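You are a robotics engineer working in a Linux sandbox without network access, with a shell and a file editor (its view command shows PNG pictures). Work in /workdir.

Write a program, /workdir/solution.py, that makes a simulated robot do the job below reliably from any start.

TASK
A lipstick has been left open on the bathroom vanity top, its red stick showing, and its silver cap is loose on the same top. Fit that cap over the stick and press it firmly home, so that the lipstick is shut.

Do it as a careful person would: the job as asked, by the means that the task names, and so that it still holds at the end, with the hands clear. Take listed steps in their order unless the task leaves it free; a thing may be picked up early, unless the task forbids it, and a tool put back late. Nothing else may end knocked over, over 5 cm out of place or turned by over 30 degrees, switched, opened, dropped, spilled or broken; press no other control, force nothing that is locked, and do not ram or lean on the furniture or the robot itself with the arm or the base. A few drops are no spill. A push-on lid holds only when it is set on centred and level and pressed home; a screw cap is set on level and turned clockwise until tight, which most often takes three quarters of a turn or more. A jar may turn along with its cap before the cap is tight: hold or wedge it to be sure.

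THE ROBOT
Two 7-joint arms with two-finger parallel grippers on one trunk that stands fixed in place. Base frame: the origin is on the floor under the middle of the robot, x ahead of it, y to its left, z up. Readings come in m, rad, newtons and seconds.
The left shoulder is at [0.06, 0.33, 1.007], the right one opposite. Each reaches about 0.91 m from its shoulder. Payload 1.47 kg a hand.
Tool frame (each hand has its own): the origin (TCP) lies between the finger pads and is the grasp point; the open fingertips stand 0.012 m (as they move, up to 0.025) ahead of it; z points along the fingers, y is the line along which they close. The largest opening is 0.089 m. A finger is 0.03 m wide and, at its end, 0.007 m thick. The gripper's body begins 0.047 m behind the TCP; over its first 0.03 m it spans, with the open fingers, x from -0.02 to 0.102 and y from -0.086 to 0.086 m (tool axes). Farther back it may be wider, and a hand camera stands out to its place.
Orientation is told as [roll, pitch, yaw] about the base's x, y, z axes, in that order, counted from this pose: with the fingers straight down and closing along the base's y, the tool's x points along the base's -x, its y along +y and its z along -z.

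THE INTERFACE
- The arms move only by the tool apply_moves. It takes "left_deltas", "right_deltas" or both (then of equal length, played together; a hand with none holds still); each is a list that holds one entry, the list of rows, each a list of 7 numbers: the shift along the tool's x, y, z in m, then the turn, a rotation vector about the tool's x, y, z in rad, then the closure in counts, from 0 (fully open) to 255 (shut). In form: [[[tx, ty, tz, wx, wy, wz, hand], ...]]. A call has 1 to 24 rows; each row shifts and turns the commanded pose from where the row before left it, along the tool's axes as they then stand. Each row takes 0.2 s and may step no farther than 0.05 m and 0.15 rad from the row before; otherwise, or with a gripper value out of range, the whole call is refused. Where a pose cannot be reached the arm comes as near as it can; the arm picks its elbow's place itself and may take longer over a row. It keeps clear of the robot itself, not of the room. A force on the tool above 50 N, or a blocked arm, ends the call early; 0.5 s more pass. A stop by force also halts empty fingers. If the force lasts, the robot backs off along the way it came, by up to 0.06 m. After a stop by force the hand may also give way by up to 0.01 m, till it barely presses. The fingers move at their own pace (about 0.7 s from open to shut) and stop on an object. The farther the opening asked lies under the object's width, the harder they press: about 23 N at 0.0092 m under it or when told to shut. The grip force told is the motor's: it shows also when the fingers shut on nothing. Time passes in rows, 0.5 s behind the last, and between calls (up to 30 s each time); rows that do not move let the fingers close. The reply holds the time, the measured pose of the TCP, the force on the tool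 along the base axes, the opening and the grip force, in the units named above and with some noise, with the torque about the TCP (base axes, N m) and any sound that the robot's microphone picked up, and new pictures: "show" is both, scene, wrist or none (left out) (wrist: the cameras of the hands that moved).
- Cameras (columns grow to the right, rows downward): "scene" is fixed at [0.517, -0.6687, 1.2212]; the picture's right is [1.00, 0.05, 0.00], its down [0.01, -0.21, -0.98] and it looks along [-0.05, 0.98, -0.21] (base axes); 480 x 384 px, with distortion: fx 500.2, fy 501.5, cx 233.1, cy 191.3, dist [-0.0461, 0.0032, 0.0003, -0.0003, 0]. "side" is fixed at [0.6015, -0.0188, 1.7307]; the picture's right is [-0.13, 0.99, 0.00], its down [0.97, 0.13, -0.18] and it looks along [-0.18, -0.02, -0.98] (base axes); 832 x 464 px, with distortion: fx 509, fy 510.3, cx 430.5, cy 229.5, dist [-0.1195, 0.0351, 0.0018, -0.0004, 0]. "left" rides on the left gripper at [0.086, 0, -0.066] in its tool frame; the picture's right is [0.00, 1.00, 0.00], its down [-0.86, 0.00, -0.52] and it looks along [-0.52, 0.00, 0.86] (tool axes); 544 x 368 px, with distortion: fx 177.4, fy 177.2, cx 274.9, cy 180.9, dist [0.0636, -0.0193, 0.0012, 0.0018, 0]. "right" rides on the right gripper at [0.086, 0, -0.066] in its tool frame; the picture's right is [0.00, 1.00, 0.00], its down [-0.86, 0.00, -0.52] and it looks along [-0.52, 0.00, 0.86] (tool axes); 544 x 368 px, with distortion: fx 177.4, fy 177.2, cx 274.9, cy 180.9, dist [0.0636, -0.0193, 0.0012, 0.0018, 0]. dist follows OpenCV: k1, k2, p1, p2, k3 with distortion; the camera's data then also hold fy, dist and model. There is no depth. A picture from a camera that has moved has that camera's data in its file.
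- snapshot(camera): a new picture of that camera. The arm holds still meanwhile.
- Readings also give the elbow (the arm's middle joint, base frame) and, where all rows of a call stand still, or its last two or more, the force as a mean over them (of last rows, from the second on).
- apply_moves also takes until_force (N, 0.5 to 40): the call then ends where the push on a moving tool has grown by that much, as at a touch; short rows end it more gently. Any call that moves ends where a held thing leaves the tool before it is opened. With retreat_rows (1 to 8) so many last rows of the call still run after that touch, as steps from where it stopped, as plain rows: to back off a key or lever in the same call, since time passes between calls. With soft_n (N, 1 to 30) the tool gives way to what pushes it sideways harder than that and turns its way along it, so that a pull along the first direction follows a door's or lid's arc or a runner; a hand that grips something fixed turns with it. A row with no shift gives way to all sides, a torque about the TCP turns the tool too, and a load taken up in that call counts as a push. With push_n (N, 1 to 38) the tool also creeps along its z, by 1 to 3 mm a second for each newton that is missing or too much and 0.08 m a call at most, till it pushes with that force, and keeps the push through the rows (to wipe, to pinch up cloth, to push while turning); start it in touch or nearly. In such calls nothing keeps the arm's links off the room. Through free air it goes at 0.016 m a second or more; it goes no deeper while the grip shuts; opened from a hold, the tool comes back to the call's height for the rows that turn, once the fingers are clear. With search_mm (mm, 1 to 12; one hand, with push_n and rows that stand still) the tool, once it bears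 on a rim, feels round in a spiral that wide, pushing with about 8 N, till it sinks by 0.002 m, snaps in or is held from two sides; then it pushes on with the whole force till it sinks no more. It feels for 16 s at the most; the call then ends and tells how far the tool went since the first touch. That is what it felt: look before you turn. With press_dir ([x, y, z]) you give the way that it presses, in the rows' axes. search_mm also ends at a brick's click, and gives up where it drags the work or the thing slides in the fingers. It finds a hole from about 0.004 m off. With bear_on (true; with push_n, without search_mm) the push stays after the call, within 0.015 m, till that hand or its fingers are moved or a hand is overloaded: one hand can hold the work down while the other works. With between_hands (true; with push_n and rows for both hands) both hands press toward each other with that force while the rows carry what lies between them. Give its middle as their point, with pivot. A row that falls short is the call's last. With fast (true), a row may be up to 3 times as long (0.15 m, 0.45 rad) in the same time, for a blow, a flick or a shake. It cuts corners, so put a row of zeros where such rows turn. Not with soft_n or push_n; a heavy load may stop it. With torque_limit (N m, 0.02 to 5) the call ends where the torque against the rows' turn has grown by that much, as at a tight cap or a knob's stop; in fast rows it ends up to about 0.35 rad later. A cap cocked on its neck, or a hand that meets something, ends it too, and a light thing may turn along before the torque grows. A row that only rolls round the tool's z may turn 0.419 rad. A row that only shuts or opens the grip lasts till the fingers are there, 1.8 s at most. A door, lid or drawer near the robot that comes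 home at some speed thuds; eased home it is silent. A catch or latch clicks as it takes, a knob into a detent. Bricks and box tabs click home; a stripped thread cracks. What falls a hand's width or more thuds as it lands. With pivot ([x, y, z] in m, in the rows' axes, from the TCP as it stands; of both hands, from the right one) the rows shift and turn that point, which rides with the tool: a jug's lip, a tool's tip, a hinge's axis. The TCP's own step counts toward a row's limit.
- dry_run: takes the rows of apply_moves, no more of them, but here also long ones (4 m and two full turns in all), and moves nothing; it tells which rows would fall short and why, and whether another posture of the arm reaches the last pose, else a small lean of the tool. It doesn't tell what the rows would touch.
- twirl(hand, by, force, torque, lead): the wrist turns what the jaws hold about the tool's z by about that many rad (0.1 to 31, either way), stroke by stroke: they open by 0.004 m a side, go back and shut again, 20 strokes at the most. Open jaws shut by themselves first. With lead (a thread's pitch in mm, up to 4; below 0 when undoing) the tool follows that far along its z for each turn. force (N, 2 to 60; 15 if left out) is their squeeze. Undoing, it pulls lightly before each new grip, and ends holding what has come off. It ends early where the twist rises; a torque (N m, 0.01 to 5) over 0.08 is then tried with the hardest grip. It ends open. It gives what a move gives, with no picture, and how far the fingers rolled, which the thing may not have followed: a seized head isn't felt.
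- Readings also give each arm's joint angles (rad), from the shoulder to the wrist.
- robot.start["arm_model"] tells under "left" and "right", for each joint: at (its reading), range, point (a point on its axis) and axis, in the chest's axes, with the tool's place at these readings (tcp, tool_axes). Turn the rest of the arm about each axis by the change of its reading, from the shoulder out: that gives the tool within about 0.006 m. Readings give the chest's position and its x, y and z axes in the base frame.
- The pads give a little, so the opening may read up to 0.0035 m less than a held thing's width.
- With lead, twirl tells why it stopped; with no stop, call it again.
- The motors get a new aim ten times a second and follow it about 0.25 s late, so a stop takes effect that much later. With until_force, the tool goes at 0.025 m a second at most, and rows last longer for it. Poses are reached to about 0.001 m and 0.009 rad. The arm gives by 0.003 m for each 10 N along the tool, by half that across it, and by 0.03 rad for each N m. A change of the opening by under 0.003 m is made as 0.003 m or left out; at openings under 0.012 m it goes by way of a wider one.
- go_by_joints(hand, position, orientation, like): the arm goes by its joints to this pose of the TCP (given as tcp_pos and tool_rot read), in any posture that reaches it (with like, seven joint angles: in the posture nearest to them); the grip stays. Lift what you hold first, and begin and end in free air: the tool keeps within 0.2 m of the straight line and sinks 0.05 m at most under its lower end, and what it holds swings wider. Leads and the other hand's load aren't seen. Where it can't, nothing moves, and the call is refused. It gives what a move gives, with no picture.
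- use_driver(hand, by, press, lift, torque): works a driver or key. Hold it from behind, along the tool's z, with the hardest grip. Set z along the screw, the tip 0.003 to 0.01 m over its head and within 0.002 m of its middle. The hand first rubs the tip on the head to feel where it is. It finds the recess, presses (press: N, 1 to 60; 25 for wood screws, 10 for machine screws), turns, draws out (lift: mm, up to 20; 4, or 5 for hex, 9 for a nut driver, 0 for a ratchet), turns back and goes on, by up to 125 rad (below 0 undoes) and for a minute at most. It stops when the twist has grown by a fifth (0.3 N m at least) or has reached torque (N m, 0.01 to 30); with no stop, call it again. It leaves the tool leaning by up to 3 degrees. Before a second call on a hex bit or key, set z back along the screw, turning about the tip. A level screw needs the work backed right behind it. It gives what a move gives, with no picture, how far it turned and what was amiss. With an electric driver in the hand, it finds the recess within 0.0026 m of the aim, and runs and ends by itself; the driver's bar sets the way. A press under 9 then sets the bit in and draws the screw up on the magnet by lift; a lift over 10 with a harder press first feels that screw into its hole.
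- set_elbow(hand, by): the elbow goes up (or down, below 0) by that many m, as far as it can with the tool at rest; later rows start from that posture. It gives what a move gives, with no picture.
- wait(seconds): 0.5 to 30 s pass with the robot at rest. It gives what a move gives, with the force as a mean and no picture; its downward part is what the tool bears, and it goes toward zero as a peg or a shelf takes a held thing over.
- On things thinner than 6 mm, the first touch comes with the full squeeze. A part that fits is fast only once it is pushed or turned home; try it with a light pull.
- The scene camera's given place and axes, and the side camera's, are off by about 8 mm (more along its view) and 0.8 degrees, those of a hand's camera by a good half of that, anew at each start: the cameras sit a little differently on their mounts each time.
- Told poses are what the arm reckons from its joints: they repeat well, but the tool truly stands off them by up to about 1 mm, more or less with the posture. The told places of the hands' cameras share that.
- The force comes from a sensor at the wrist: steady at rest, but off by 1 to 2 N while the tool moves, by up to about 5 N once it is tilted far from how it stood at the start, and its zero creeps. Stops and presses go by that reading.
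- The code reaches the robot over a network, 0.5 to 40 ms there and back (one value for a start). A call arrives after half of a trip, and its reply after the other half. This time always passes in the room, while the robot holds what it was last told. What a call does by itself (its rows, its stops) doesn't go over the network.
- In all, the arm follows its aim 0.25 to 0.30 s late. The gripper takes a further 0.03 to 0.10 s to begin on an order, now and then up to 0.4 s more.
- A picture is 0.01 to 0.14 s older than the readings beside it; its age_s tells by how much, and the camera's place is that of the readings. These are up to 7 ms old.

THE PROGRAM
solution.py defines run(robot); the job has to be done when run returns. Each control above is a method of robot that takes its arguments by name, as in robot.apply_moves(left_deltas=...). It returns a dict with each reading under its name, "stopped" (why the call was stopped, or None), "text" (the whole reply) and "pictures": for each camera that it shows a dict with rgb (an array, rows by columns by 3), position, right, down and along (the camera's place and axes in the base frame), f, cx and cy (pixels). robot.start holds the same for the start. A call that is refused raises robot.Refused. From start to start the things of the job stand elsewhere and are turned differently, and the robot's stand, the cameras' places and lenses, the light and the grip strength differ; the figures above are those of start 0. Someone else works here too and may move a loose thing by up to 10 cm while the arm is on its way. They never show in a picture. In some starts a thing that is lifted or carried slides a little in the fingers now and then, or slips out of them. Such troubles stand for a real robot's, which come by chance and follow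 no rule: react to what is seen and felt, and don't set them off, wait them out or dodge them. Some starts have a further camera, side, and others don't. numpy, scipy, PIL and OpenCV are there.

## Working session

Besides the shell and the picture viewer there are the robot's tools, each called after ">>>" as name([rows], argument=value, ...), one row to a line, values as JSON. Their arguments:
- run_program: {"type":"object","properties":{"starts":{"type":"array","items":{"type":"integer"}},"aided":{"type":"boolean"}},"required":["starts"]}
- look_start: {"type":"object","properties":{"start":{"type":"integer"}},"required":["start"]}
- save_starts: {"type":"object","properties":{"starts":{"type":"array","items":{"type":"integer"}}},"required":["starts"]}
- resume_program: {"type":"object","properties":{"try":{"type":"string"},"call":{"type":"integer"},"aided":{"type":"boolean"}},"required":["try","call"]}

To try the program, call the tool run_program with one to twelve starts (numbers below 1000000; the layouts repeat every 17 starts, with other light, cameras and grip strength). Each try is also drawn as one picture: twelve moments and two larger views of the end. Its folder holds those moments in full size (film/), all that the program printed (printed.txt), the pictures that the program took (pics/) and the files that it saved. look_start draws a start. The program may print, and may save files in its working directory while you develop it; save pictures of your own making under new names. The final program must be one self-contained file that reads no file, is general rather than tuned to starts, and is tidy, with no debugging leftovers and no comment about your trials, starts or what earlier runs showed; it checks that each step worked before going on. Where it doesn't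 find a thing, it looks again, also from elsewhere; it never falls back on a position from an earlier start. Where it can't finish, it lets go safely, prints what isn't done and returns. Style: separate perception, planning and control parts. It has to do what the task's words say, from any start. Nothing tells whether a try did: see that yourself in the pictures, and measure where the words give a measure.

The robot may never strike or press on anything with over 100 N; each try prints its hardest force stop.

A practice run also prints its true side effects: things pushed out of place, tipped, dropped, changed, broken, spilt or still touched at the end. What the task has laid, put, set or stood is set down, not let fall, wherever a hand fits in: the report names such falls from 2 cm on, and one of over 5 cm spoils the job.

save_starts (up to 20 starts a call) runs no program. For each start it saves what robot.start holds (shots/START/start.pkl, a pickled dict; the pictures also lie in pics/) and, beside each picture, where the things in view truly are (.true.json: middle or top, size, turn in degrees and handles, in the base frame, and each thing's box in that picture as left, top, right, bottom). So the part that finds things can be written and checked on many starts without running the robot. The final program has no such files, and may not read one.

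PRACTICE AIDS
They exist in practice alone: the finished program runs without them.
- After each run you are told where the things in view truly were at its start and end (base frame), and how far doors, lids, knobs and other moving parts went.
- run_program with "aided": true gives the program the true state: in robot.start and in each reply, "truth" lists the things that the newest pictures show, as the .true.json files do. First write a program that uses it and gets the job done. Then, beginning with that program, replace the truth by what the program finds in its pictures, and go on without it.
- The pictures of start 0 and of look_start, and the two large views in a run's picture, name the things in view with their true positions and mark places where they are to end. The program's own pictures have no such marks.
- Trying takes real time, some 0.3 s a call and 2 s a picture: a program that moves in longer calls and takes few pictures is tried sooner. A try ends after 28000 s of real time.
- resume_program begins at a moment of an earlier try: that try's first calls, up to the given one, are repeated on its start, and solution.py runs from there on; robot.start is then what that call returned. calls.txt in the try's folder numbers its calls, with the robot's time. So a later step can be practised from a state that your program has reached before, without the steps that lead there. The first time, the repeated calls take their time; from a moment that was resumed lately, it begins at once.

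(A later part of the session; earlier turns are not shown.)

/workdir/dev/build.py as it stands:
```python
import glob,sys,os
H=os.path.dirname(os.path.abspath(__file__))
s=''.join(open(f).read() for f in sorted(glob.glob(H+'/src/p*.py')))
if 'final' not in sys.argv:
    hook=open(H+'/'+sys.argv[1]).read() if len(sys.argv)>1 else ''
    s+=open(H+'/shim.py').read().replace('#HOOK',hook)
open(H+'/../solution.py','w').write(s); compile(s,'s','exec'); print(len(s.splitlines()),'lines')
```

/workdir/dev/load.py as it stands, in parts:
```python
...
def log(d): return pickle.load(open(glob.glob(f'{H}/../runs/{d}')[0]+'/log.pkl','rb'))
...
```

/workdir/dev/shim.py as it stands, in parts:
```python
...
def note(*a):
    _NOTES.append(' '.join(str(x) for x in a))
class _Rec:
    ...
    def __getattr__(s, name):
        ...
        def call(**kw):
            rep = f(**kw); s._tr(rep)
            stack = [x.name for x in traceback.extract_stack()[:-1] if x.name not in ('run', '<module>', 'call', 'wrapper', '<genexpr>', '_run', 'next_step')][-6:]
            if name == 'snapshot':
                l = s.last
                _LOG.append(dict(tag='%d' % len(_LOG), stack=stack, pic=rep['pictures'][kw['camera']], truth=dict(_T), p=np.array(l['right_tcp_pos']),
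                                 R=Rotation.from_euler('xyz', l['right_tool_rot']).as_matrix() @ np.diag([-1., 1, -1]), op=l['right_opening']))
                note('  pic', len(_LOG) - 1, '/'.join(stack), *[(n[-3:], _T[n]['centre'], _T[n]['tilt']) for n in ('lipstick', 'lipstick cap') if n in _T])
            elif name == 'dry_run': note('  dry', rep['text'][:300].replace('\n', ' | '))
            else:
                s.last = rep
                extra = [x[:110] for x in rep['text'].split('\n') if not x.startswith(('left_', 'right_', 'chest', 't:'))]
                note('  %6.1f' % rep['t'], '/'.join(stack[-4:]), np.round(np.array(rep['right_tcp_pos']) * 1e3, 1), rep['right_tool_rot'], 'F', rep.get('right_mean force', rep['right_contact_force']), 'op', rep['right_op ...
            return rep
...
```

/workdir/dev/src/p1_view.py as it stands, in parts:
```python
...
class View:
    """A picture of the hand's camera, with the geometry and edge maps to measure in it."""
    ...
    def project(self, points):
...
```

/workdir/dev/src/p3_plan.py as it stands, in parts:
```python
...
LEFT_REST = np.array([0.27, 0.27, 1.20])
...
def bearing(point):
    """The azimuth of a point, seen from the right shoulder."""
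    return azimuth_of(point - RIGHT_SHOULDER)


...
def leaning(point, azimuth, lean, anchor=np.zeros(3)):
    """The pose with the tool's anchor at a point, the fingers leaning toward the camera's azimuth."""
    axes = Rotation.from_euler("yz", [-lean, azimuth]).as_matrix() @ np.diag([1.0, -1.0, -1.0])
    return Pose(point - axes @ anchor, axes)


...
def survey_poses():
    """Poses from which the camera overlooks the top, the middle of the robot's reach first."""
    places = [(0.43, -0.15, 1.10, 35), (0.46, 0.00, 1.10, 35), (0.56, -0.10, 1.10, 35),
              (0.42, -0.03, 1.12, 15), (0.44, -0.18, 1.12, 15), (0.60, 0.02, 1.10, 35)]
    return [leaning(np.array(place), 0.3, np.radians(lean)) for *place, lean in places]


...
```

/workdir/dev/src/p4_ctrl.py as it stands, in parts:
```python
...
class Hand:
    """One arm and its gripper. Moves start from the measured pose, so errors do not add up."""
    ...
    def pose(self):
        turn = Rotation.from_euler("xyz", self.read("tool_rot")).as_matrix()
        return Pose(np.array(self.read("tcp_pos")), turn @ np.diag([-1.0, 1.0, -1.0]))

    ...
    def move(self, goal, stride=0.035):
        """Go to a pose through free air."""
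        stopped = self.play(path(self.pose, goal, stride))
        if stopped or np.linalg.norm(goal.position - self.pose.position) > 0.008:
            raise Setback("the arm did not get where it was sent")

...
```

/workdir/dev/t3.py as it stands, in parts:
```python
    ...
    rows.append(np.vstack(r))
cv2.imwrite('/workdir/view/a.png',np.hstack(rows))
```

```bash
cd /workdir; grep -n -B7 -A2 "did not get" runs/008_start0/notes.txt | cut -c1-330 | head -40
```

```text
288-    80.4 take/settle/move/play [579.  -89.8 897.3] [0.0, 0.523, -2.709] F [-0.15, -0.49, 0.09] op 0.0455 0.0 right joints allow a turn about the tool's z of: [3.84, -3.84]
289-    81.9 pick_up/take/grip/play [579.2 -90.8 897.5] [-0.002, 0.524, -2.711] F [-0.21, -0.61, 0.2] op 0.0206 23.1 right joints allow a turn about the tool's z of: [3.84, -3.84]
290-  pic 28 _run_module_as_main/_run_code/pick_up/look/picture ('ick', [0.668, 0.058, 0.893], 0) ('cap', [0.58, -0.091, 0.884], 0)
291-= fit_held_top T[580.16 -91.2  858.12][   0.    0. 1000.] s0.60 w-0.07
292-    83.7 line_up/travel/move/play [579.2 -90.8 973.2] [0.0, 0.524, -2.709] F [-0.59, -0.6, 0.35] op 0.0206 22.9 right joints allow a turn about the tool's z of: [3.142, -2.967]
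293-  dry every row is in reach
294-    85.0 line_up/travel/move/play [633.9  34.4 973.9] [-0.006, 0.525, -2.585] F [0.1, -0.6, 1.1] op 0.0 19.1 right joints allow a turn about the tool's z of: [3.665, -3.665] stopped in row 5 (right hand): the held thing left the tool; the commanded pose is now the measured one
295:PRINT Setback: the arm did not get where it was sent.
296-PRINT Setback: the cap slipped out of the fingers.
297-  dry every row is in reach
--
340-   102.0 tend_lying_cap/take/lower/play [666.1 -26.9 887.2] [-0.002, 0.874, -2.932] F [-0.43, -0.44, 0.08] op 0.0458 0.0 right joints allow a turn about the tool's z of: [5.585, -5.934]
341-   103.1 take/settle/move/play [665.9 -26.9 887.6] [-0.002, 0.869, -2.937] F [-0.6, -0.41, 0.35] op 0.0458 0.1 right joints allow a turn about the tool's z of: [5.585, -6.283]
342-   104.2 take/settle/move/play [666.  -26.9 887.7] [-0.002, 0.869, -2.937] F [-0.71, -0.44, 0.28] op 0.0458 0.0 right joints allow a turn about the tool's z of: [4.189, -5.934]
343-   105.4 take/settle/move/play [665.8 -28.1 886.5] [0.0, 0.878, -2.927] F [-0.57, -0.77, 0.77] op 0.0458 0.1 right joints allow a turn about the tool's z of: [4.189, -5.934]
344-   106.5 take/settle/move/play [666.8 -27.  887.5] [0.01, 0.868, -2.927] F [-0.63, -0.47, 0.47] op 0.0458 0.1 right joints allow a turn about the tool's z of: [5.585, -6.283]
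345-   108.0 tend_lying_cap/take/grip/play [666.8 -26.9 887.8] [0.01, 0.869, -2.927] F [-0.72, -0.45, 0.67] op 0.0206 23.0 right joints allow a turn about the tool's z of: [5.585, -6.283]
346-   109.6 set_down/travel/move/play [666.7 -26.9 972.5] [0.01, 0.868, -2.927] F [-0.5, -0.83, 0.66] op 0.0 16.2 right joints allow a turn about the tool's z of: [3.665, -4.363] stopped in row 7 (right hand): the held thing left the tool; the commanded pose is now the measured one
347:PRINT Setback: the arm did not get where it was sent.
348-PRINT Setback: the cap slipped out of the fingers.
349-  dry every row is in reach
--
715-   247.2 take/settle/move/play [580.1 -91.4 898.7] [0.003, 0.527, -2.711] F [-0.86, -0.58, 0.09] op 0.0458 0.0 right joints allow a turn about the tool's z of: [2.793, -3.84]
716-   248.3 take/settle/move/play [581.5 -91.5 897.6] [0.0, 0.519, -2.712] F [-0.28, -0.51, 0.22] op 0.0458 0.1 right joints allow a turn about the tool's z of: [2.793, -3.84]
717-   249.4 take/settle/move/play [580.3 -92.4 898.6] [0.0, 0.519, -2.712] F [-0.72, -0.7, 0.19] op 0.0458 0.0 right joints allow a turn about the tool's z of: [2.793, -3.84]
718-   251.0 pick_up/take/grip/play [580.3 -92.4 898.7] [0.004, 0.527, -2.709] F [-0.9, -0.66, 0.43] op 0.0203 22.9 right joints allow a turn about the tool's z of: [2.793, -3.84]
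719-  pic 63 _run_module_as_main/_run_code/pick_up/look/picture ('ick', [0.668, 0.058, 0.893], 0) ('cap', [0.581, -0.093, 0.884], 0)
720-= fit_held_top T[580.66 -93.08 858.12][   0.    0. 1000.] s0.62 w-0.09
721-   252.7 line_up/travel/move/play [580.6 -92.7 973.1] [0.0, 0.522, -2.711] F [-0.87, -0.94, 0.5] op 0.0 17.1 right joints allow a turn about the tool's z of: [2.967, -3.84] stopped in row 6 (right hand): the held thing left the tool; the commanded pose is now the measured one
722:PRINT Setback: the arm did not get where it was sent.
723-PRINT Setback: the cap slipped out of the fingers.
724-  dry every row is in reach
```

```bash
cd /workdir; cat > dev/n.sh <<'E'
#!/bin/bash
# n.sh run from to
sed -n "$2,$3p" /workdir/runs/$1/notes.txt | grep -v "dry every" | sed -E "s/right joints allow a turn about the tool's z of: \[[^]]*\]//; s/_run_module_as_main\///; s/_run_code\///; s/\/play//; s/\/look\/picture//; s/\[ +0\. +0\. 1000\.\]/^/" | cut -c1-${4:-200}
E
chmod +x dev/n.sh; dev/n.sh 008_start0 276 360 170; grep -n -E "PRINT|heard" runs/008_start0/notes.txt | cut -c1-100; wc -l runs/008_start0/notes.txt
```

```text
= fit_cap T[580.38 -90.41 858.12]^ s0.54 w0.54
    71.8 pick_up/travel/move [580.3 -90.1 972.4] [0.0, 0.524, -2.709] F [-0.19, -0.4, 0.26] op 0.0455 0.0 
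    72.9 pick_up/move [580.7 -91.7 943.1] [0.0, 0.524, -2.709] F [-0.28, -0.64, 0.18] op 0.0455 0.0 
  pic 27 pick_up ('ick', [0.668, 0.058, 0.893], 0) ('cap', [0.58, -0.09, 0.883], 0)
= fit_standing T[579.93 -90.36 858.12]^ s0.98 w-0.27
    75.9 pick_up/take/lower [579.1 -89.8 898.5] [0.0, 0.524, -2.709] F [-0.2, -0.71, 0.34] op 0.0455 0.0 
    77.0 take/settle/move [580.1 -89.8 897.5] [0.0, 0.524, -2.709] F [-0.17, -0.81, 0.49] op 0.0455 0.1 
    78.1 take/settle/move [580.1 -90.6 898.7] [0.0, 0.523, -2.718] F [-0.14, -0.7, 0.56] op 0.0455 0.0 
    79.3 take/settle/move [580.4 -90.  898.4] [0.0, 0.523, -2.709] F [-0.09, -0.35, 0.3] op 0.0455 0.2 
    80.4 take/settle/move [579.  -89.8 897.3] [0.0, 0.523, -2.709] F [-0.15, -0.49, 0.09] op 0.0455 0.0 
    81.9 pick_up/take/grip [579.2 -90.8 897.5] [-0.002, 0.524, -2.711] F [-0.21, -0.61, 0.2] op 0.0206 23.1 
  pic 28 pick_up ('ick', [0.668, 0.058, 0.893], 0) ('cap', [0.58, -0.091, 0.884], 0)
= fit_held_top T[580.16 -91.2  858.12]^ s0.60 w-0.07
    83.7 line_up/travel/move [579.2 -90.8 973.2] [0.0, 0.524, -2.709] F [-0.59, -0.6, 0.35] op 0.0206 22.9 
    85.0 line_up/travel/move [633.9  34.4 973.9] [-0.006, 0.525, -2.585] F [0.1, -0.6, 1.1] op 0.0 19.1  stopped in row 5 (right hand): the held thing left the tool; the 
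PRINT Setback: the arm did not get where it was sent.
PRINT Setback: the cap slipped out of the fingers.
    87.8 views_from/travel/move [ 430.  -150.4 1099.8] [0.002, 0.611, -2.841] F [-0.67, -0.8, 0.34] op 0.0161 0.0 
  pic 29 find_cap/look_past_lipstick/views_from ('ick', [0.668, 0.058, 0.893], 0) ('cap', [0.671, -0.027, 0.871], 90)
= fit_standing T[670.33  56.75 858.12]^ s0.94 w-0.45
= fit_standing T[643.38  30.95 858.12]^ s0.26 w2.52
= find_stick T[670.33  56.75 858.12]^
    89.8 views_from/travel/move [ 460.2    0.6 1099.9] [0.002, 0.609, -2.841] F [-0.09, -0.33, 0.44] op 0.0161 0.0 
  pic 30 find_cap/look_past_lipstick/views_from ('ick', [0.668, 0.058, 0.893], 0) ('cap', [0.671, -0.027, 0.871], 90)
= fit_standing T[669.11  56.15 858.12]^ s0.95 w-0.49
= find_stick T[669.11  56.15 858.12]^
= fit_standing T[626.66 -43.27 858.12]^ s0.02 w-2.56
= fit_cap T[653.89 -33.85 868.62][978.15 207.91   0.  ] s0.55 w0.00
= fit_standing T[610.56 441.52 858.12]^ s-0.04 w2.20
= fit_cap T[622.25 470.48 868.62][559.19 829.04   0.  ] s0.24 w0.00
= likely_caps ([676.88 -28.96 868.62])
    92.4 views_from/travel/move [624.9 -82.2 973.7] [0.0, 0.523, -2.686] F [0.16, -0.77, 0.46] op 0.0161 0.1 
  pic 31 find_cap/inspect/look_past_lipstick/views_from ('ick', [0.668, 0.058, 0.893], 0) ('cap', [0.671, -0.027, 0.871], 90)
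= fit_standing T[668.83  57.65 858.12]^ s0.96 w-0.43
= fit_standing T[667.28  32.13 858.12]^ s0.28 w3.68
= find_stick T[668.83  57.65 858.12]^
    93.8 views_from/travel/move [630.2 -23.2 973.5] [0.0, 0.523, -2.686] F [-0.01, -0.16, 0.32] op 0.0161 0.1 
  pic 32 find_cap/inspect/look_past_lipstick/views_from ('ick', [0.668, 0.058, 0.893], 0) ('cap', [0.671, -0.027, 0.871], 90)
= fit_standing T[668.72  57.04 858.12]^ s0.95 w-0.66
= find_stick T[668.72  57.04 858.12]^
= fit_standing T[682.91 -28.68 858.12]^ s0.22 w-0.69
= fit_cap T[648.89 -30.85 868.62][978.15 207.91   0.  ] s0.63 w0.00
    95.7 views_from/travel/move [512.7 -70.2 973.9] [-0.002, 0.613, -2.625] F [-0.34, -0.69, 0.2] op 0.0161 0.1 
  pic 33 tend_lying_cap/find_mouth/views_from ('ick', [0.668, 0.058, 0.893], 0) ('cap', [0.671, -0.027, 0.871], 90)
= end_darkness 0.9731683116406202
    97.7 tend_lying_cap/travel/move [666.1 -26.9 974.3] [0.0, 0.876, -2.93] F [0.29, -0.78, 0.45] op 0.0458 0.1 
    99.0 tend_lying_cap/move [666.  -27.3 936.7] [-0.002, 0.874, -2.932] F [-0.42, -0.79, 0.14] op 0.0458 0.2 
   102.0 tend_lying_cap/take/lower [666.1 -26.9 887.2] [-0.002, 0.874, -2.932] F [-0.43, -0.44, 0.08] op 0.0458 0.0 
   103.1 take/settle/move [665.9 -26.9 887.6] [-0.002, 0.869, -2.937] F [-0.6, -0.41, 0.35] op 0.0458 0.1 
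   104.2 take/settle/move [666.  -26.9 887.7] [-0.002, 0.869, -2.937] F [-0.71, -0.44, 0.28] op 0.0458 0.0 
   105.4 take/settle/move [665.8 -28.1 886.5] [0.0, 0.878, -2.927] F [-0.57, -0.77, 0.77] op 0.0458 0.1 
   106.5 take/settle/move [666.8 -27.  887.5] [0.01, 0.868, -2.927] F [-0.63, -0.47, 0.47] op 0.0458 0.1 
   108.0 tend_lying_cap/take/grip [666.8 -26.9 887.8] [0.01, 0.869, -2.927] F [-0.72, -0.45, 0.67] op 0.0206 23.0 
   109.6 set_down/travel/move [666.7 -26.9 972.5] [0.01, 0.868, -2.927] F [-0.5, -0.83, 0.66] op 0.0 16.2  stopped in row 7 (right hand): the held thing left the tool; th
PRINT Setback: the arm did not get where it was sent.
PRINT Setback: the cap slipped out of the fingers.
   112.4 views_from/travel/move [ 429.8 -149.2 1099.8] [0.0, 0.609, -2.841] F [-1.23, -0.5, 0.48] op 0.0161 0.0 
  pic 34 find_cap/look_past_lipstick/views_from ('ick', [0.668, 0.058, 0.893], 0) ('cap', [0.7, -0.022, 0.871], 90)
= fit_standing T[670.36  57.03 858.12]^ s0.95 w-0.40
= fit_standing T[643.02  30.62 858.12]^ s0.31 w2.34
= find_stick T[670.36  57.03 858.12]^
   114.4 views_from/travel/move [ 460.4   -0.4 1100.5] [0.0, 0.609, -2.841] F [-0.24, -0.07, 0.48] op 0.0161 0.1 
  pic 35 find_cap/look_past_lipstick/views_from ('ick', [0.668, 0.058, 0.893], 0) ('cap', [0.7, -0.022, 0.871], 90)
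= fit_standing T[669.08  56.81 858.12]^ s0.95 w-0.48
235:PRINT Setback: the cap is nowhere to be seen.
295:PRINT Setback: the arm did not get where it was sent.
296:PRINT Setback: the cap slipped out of the fingers.
347:PRINT Setback: the arm did not get where it was sent.
348:PRINT Setback: the cap slipped out of the fingers.
668:PRINT Setback: the cap is nowhere to be seen.
722:PRINT Setback: the arm did not get where it was sent.
723:PRINT Setback: the cap slipped out of the fingers.
1019:PRINT Setback: the cap is nowhere to be seen.
1207:PRINT Setback: the cap is nowhere to be seen.
1299:   473.1 put_on/press/bear/play [669.2  59.2 924.1] [-0.009, 0.527, -2.574] F [-1.42, -1.57, 12
1322:PRINT Done: the cap is on the lipstick and has snapped home.
1322 runs/008_start0/notes.txt
```

View /workdir/runs/008_start0/film.png

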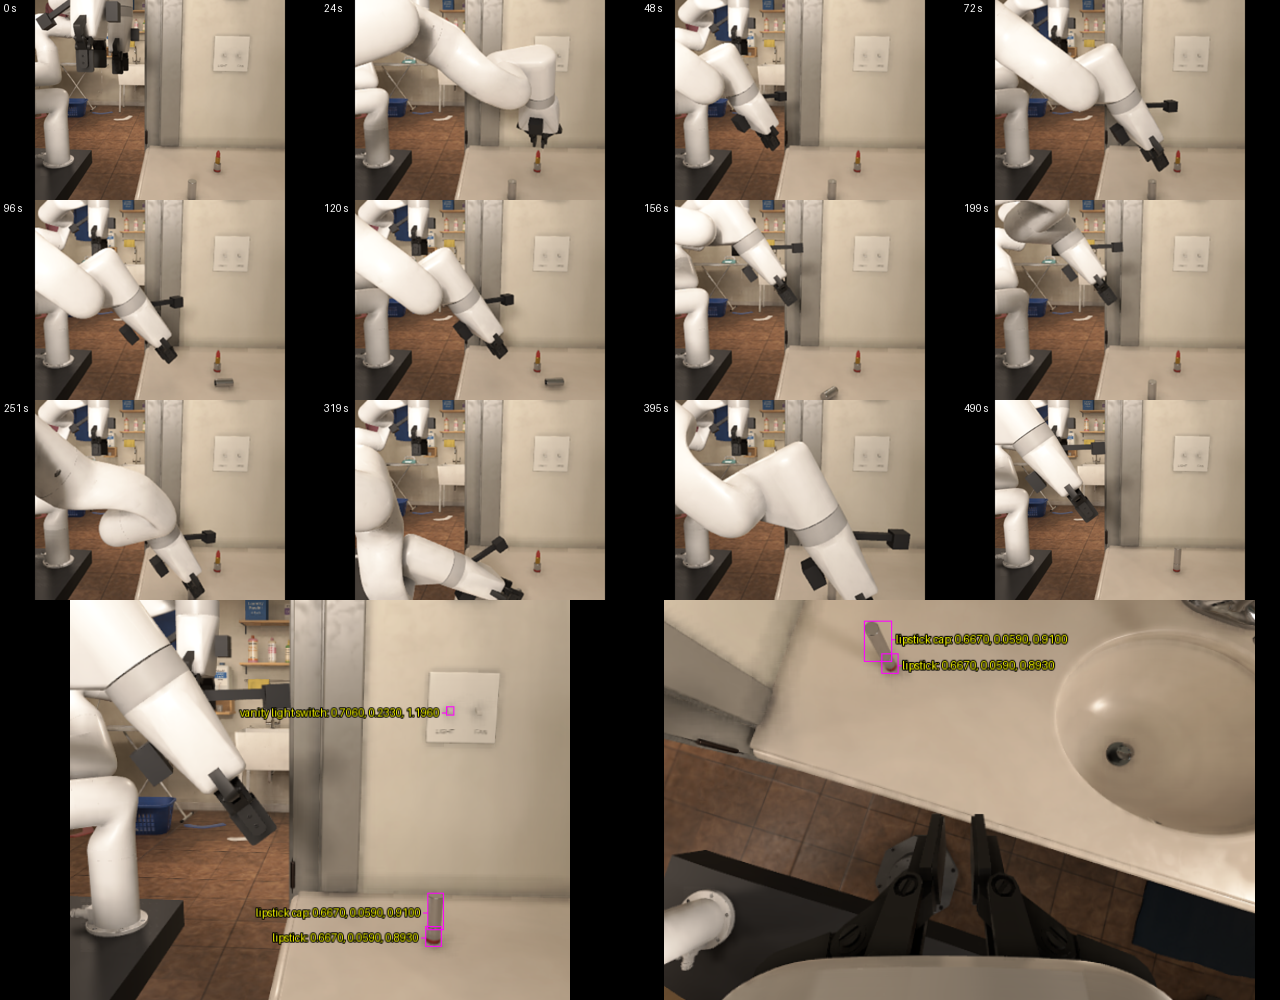

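```bash
cd /workdir/dev; cat > m4.py <<'E'
from load import *
L=log(sys.argv[1]); name=sys.argv[3] if len(sys.argv)>3 else 'lipstick cap'; r=[]
for i in map(int,sys.argv[2].split(',')):
    v=View(L[i]['pic'],np.zeros(6)); c=np.array(L[i]['truth'][name]['centre']) if name[0]=='l' else np.array(eval(name)); px=v.project(c)
    im=cv2.getRectSubPix(L[i]['pic']['rgb'],(90,90),tuple(map(float,px)))
    im=cv2.resize(np.clip(im*1.3,0,255).astype(np.uint8),None,fx=3,fy=3,interpolation=cv2.INTER_CUBIC)
    cv2.putText(im,str(i),(3,16),0,.6,(0,0,255),2); r.append(im)
while len(r)%6: r.append(r[0]*0)
cv2.imwrite('/workdir/view/a.png',np.vstack([np.hstack(r[i:i+6]) for i in range(0,len(r),6)])[...,::-1])
E
python m4.py 008_start0 9,10,11,12,25,26,27,28
cat > hook_step.py <<'E'
def _real(robot):
    h=Hand(robot,'right'); l=Hand(robot,'left'); l.move(replace(l.pose,position=LEFT_REST))
    h.move(survey_poses()[0])
    for P in ([.60,-.12,.99],[.72,.05,1.0]):
        P=np.array(P); g=leaning(P,bearing(P),np.radians(30)); h.move(g); cmd=np.zeros(3); p0=h.pose.position
        def go(d,n=1,still=2,**k):
            nonlocal cmd
            d=np.array(d)*1e-3; cmd=cmd+d*n
            h.reading=robot.apply_moves(right_deltas=[[[*map(float,d@g.axes),0,0,0,200]]*n+[[0,0,0,0,0,0,200]]*still],**k)
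            return '%s%s'%(np.round((h.pose.position-p0-cmd)*1e3,1),np.round(Rotation.from_matrix(h.pose.axes@g.axes.T).as_rotvec()*1e3).astype(int))
        np.set_printoptions(precision=1)
        note('still',*[go([0,0,0]) for _ in range(4)])
        note('x+.25',*[go([.25,0,0]) for _ in range(8)])
        note('x-.25',*[go([-.25,0,0]) for _ in range(8)])
        note('y+.25',*[go([0,.25,0]) for _ in range(8)])
        note('z+-3',*[go([0,0,3*s]) for s in (1,-1)*3])
        note('z+-6',*[go([0,0,6*s]) for s in (1,-1)*3])
        note('x+-4',*[go([4*s,0,0]) for s in (1,-1)*3])
        note('z-1.2',*[go([0,0,-1.2]) for _ in range(10)]); go([0,0,12])
        note('z-3',*[go([0,0,-3]) for _ in range(8)]); go([0,0,24])
        note('z-1.2x4 u',*[go([0,0,-1.2],4,until_force=2.5) for _ in range(5)]); go([0,0,24])
        note('z-4x1 u',*[go([0,0,-4],1,until_force=2.5) for _ in range(6)]); go([0,0,24])
E
python build.py hook_step.py
```

```text
1187 lines
```

View /workdir/view/a.png

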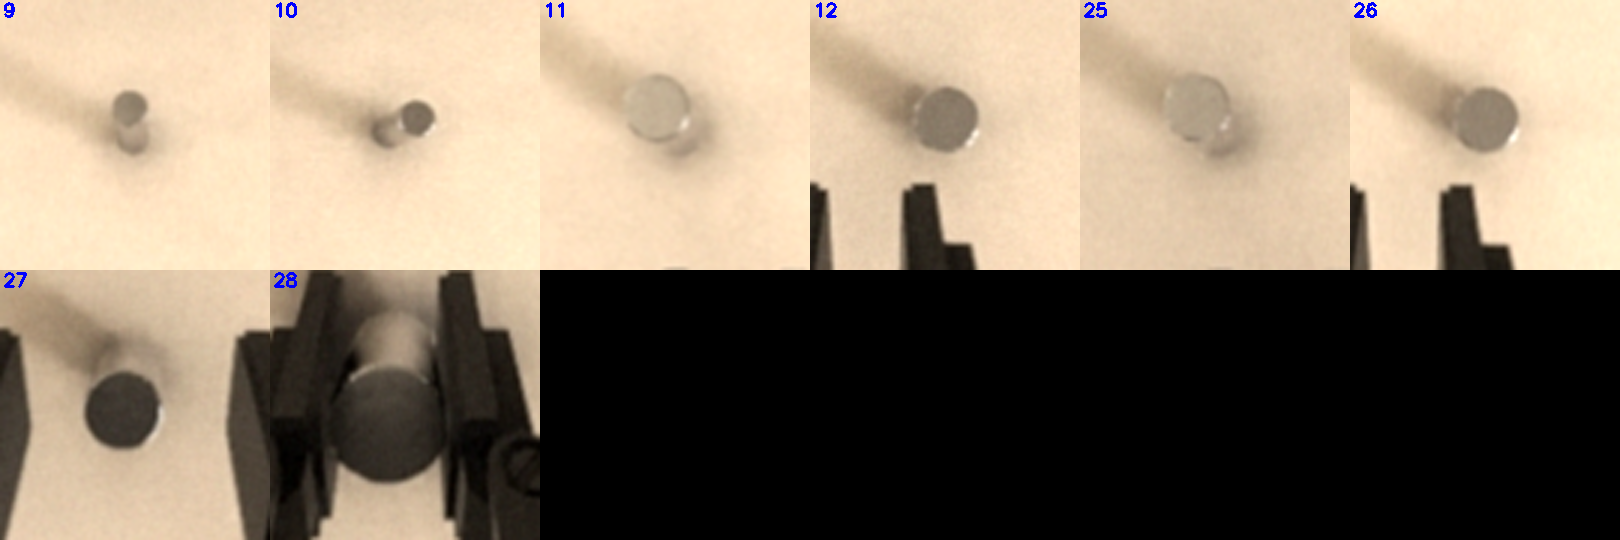

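>>> run_program(starts=[0], aided=true)

```text
start 0: the program ran to its end; ended at 199 s after 163 calls; force stops 0; side effects: none; picture: runs/009_start0/film.png
truly, at the start (base frame, m): lipstick middle [0.668, 0.058, 0.893], turned -74.0 degrees; vanity light switch middle [0.706, 0.233, 1.196], turned to -0.0 degrees (shut 0.0, open 44.0); lipstick cap middle [0.58, -0.09, 0.883], turned -90.0 degrees; exhaust fan switch middle [0.754, 0.233, 1.196], turned to -0.0 degrees (shut 0.0, open 44.0)
truly, at the end (base frame, m): lipstick middle [0.668, 0.058, 0.893], turned -74.0 degrees; lipstick cap middle [0.58, -0.09, 0.883], turned -90.0 degrees; hand soap bottle middle [0.932, -0.03, 0.934], turned 145.0 degrees; vanity light switch middle [0.706, 0.233, 1.196], turned to -0.0 degrees (shut 0.0, open 44.0); exhaust fan switch middle [0.754, 0.233, 1.196], turned to -0.0 degrees (shut 0.0, open 44.0); left vanity drawer middle [0.626, 0.096, 0.706], slid to 0.0 (shut 0.0, open 0.328)
truly, parts that move: vanity light switch turns from 0 (shut) to 44 (open) degrees: -0 at the start, -0 to -0 on the way, -0 at the end; exhaust fan switch turns from 0 (shut) to 44 (open) degrees: -0 at the start, -0 to -0 on the way, -0 at the end; left tip-out tray turns from 0 (shut) to 40 (open) degrees: -0 at the start, -0 to -0 on the way, -0 at the end; left vanity drawer slides from 0 (shut) to 328 (open) mm: 0 at the start, 0 to 0 on the way, 0 at the end; basin stopper slides from 0 (shut) to 15 (open) mm: 0 at the start, 0 to 0 on the way, 0 at the end
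pics 0 t 198.9 real 189
```

```bash
cd /workdir; grep -v "^  " runs/009_start0/notes.txt | sed -E 's/ +/ /g; s/\[ /[/g' | cut -c1-330
```

```text
still [-0.1 0. 0.1][-1 1 -4] [-0.1 0. 0.1][-1 1 -4] [-0.1 0. 0.1][-1 1 -4] [-0.1 0. 0.1][-1 1 -4]
x+.25 [-0.3 0. 0.1][-1 1 -4] [-0.6 0. 0.1][-1 1 -4] [0.3 0.1 0.1][-1 3 -4] [0. 0.1 0.1][-1 1 -4] [-0.2 0.1 0.1][-1 1 -4] [-0.5 0.1 0.1][-1 1 -4] [0.1 0.1 0. ][-1 3 -4] [-0.2 0.2 0.1][-1 1 -4]
x-.25 [0.1 0.1 0.1][-1 1 -4] [0.3 0.1 0.1][-1 1 -4] [-0.3 -0.1 0.1][-1 1 -4] [-0.1 -0.1 0.1][-1 1 -4] [0.2 -0.1 0.1][-1 1 -4] [0.4 -0.1 0.1][-1 1 -4] [-0.3 0.1 0. ][-1 1 -4] [-0.1 0.1 0. ][-1 1 -4]
y+.25 [-0.1 -0.1 0. ][-1 1 -4] [-0.1 -0.4 0. ][-1 1 -4] [-0.1 -0.6 0. ][-1 1 -4] [-0.4 0. 0. ][-1 3 -4] [-0.4 -0.2 0.1][-1 1 -4] [-0.4 -0.5 0.1][-1 1 -4] [-0.4 -0.7 0.1][-1 1 -4] [-0.3 -0.2 1.2][-1 1 -4]
z+-3 [-0.2 -0.1 1. ][-1 1 -4] [-0.4 -0.2 1.1][-1 3 -4] [-0.2 0. 1. ][-1 1 -4] [-0.3 0. 1.2][-1 1 -4] [-0.2 0.1 -0.1][-1 1 -4] [-0.6 -0.2 1.1][-1 3 -4]
z+-6 [-0.1 0.2 0.8][-1 1 -4] [0. -0.7 0.5][-1 3 -4] [0. -0.7 1. ][-1 1 -4] [0. -0.8 0.7][-1 1 -4] [0.1 -0.6 1. ][-1 1 -4] [0.1 -0.9 0.6][-1 3 -4]
x+-4 [0.1 -0.4 0.8][-1 3 -4] [-0.1 -0.7 0.8][-1 1 -4] [-0.2 -0.2 0.8][-1 3 -4] [-0.4 -0.1 0.5][-1 3 -4] [-0.3 0.1 0.9][-1 1 -4] [0.5 -0.4 0.8][-1 3 -4]
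z-1.2 [0.3 -0.7 0.6][-1 3 -4] [0.5 -0.3 0.7][-1 3 -4] [0.4 -0.3 1.1][-1 3 -4] [0. -0.5 1.2][-1 3 -4] [-0.6 -0.2 0.6][-1 1 -4] [-0.5 -0.5 0.6][-1 3 -4] [-0.6 -0.4 0.9][-1 3 -4] [-0.6 -0.3 0.8][-1 3 -4] [-0.7 -0.4 1.1][-1 3 -4] [-0.6 -0.5 1.3][-1 3 -4]
z-3 [-0.5 -0.2 1.4][-1 1 -4] [-0.6 -0.4 1.4][-1 1 -4] [-0.5 0.1 1.1][-1 3 -4] [-0.5 0. 1.1][-1 3 -4] [-0.3 -0.1 1.3][-1 1 -4] [-0.4 0. 1.4][-1 1 -4] [-0.2 0.1 1.3][-1 3 -4] [-0.4 -0.2 0.9][-1 3 -4]
z-1.2x4 u [-0.4 -0.2 1.6][-1 1 -4] [-0.4 -0.4 0.6][-1 3 -4] [-0.4 -0.1 1.2][-1 3 -4] [-0.5 -0.3 1.6][-1 3 -4] [-0.6 -0.1 1.4][-1 3 -4]
z-4x1 u [-1.3 -0.6 1.8][-1 1 -4] [-0.7 -0.7 1.8][-1 3 -4] [-0.6 -0.5 2. ][-1 3 -4] [-0.7 -0.4 1.1][-1 3 -4] [-0.6 -0.4 1.6][-1 3 -4] [-0.5 -0.4 1.7][-1 3 -4]
still [0. -0.3 -0.4][1 2 -1] [0. -0.3 -0.4][1 2 -1] [0. -0.3 -0.4][1 2 -1] [0. -0.3 -0.4][1 2 -1]
x+.25 [-0.2 -0.3 -0.4][1 2 -1] [0.6 -0.1 -0.5][1 2 -1] [0.3 -0.1 -0.5][1 2 -1] [0.1 -0.2 -0.5][1 2 -1] [-0.2 -0.1 -0.5][1 2 -1] [0.8 -0.3 -0.7][1 2 -1] [0.6 -0.3 -0.4][1 2 -1] [0.3 -0.3 -0.5][1 2 -1]
x-.25 [0.6 -0.3 -0.5][1 2 -1] [0.8 -0.3 -0.5][1 2 -1] [0.1 -0.1 -0.5][1 2 -1] [0.3 -0.1 -0.6][1 2 -1] [0.6 -0.1 -0.6][1 2 -1] [0.9 -0.1 -0.6][1 2 -1] [0.1 -0.4 -0.4][1 2 -1] [0.4 -0.4 -0.5][1 2 -1]
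y+.25 [0.4 -0.6 -0.4][1 2 -1] [0.4 -0.9 -0.4][1 2 -1] [0.2 -0.1 -0.2][2 1 -1] [0.2 -0.3 -0.5][0 2 -1] [0.2 -0.6 -0.4][0 2 -1] [0.2 -0.8 -0.4][0 2 -1] [0.2 -1.1 -0.4][0 2 -1] [0. -0.4 -0.5][0 2 -1]
z+-3 [0.1 -0.5 -0.2][0 2 -1] [-0.2 -0.5 -0.4][0 2 -1] [0.2 -0.4 -1.1][0 2 -1] [-0.1 -0.5 -0.3][0 2 -1] [0. -0.6 -1.1][1 1 -1] [0.3 -0.4 -0.7][1 2 -1]
z+-6 [0.1 -0.5 -1.1][1 2 -1] [0.3 -0.4 -0.5][1 1 -2] [0.2 -0.7 -1.3][1 2 -1] [0.3 -0.4 -0.7][1 1 -2] [0.3 -0.6 -0.7][1 2 -2] [0.4 -0.5 -0.5][1 2 -2]
x+-4 [0.4 -0.3 -0.9][1 2 -2] [0.9 -0.5 -0.9][1 2 -2] [0.6 -0.7 -0.8][1 2 -2] [-0.1 -0.6 -0.1][2 1 -2] [0.7 -0.5 -0.8][1 2 -1] [0. -0.9 -0.1][1 1 -1]
z-1.2 [0.3 -0.9 -1. ][1 2 -1] [0.2 -1. -0.9][1 2 -1] [0.3 -1.2 -0.6][1 2 -1] [0.2 -1. -0.6][1 2 -1] [0.1 -1. -0.5][1 2 -1] [0.2 -1. -0.3][1 2 -1] [0.4 -0.8 -0.3][1 2 -1] [0.2 -1. -0.1][1 2 -1] [0.1 -1. -0.9][1 2 -1] [0.3 -0.8 -0.5][1 2 -1]
z-3 [0.5 -0.1 0.1][2 1 -2] [0.2 -0.6 -0.3][1 2 -2] [0.4 -0.4 -0.3][1 2 -2] [0.5 -0.5 -0.1][1 2 -2] [0.6 -0.3 -0.2][1 2 -2] [0.6 -0.5 0. ][1 2 -2] [0.8 -0.6 -0.1][2 1 -2] [0.6 -0.5 -0.6][1 2 -2]
z-1.2x4 u [-0.2 -0.9 0.2][1 2 -2] [0. -0.9 -0.2][1 2 -2] [-0.1 -0.8 0.3][1 2 -2] [-0.2 -1.1 0.6][1 2 -2] [0.1 -0.9 -0.3][1 2 -2]
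z-4x1 u [-0.3 -1.1 0.6][1 2 -2] [0. -1. 0.4][1 2 -2] [0.1 -1. 0.4][1 2 -2] [0.1 -0.9 0. ][1 2 -2] [0.1 -0.7 -0.4][1 2 -2] [-0.1 -0.6 0.1][1 2 -2]
```

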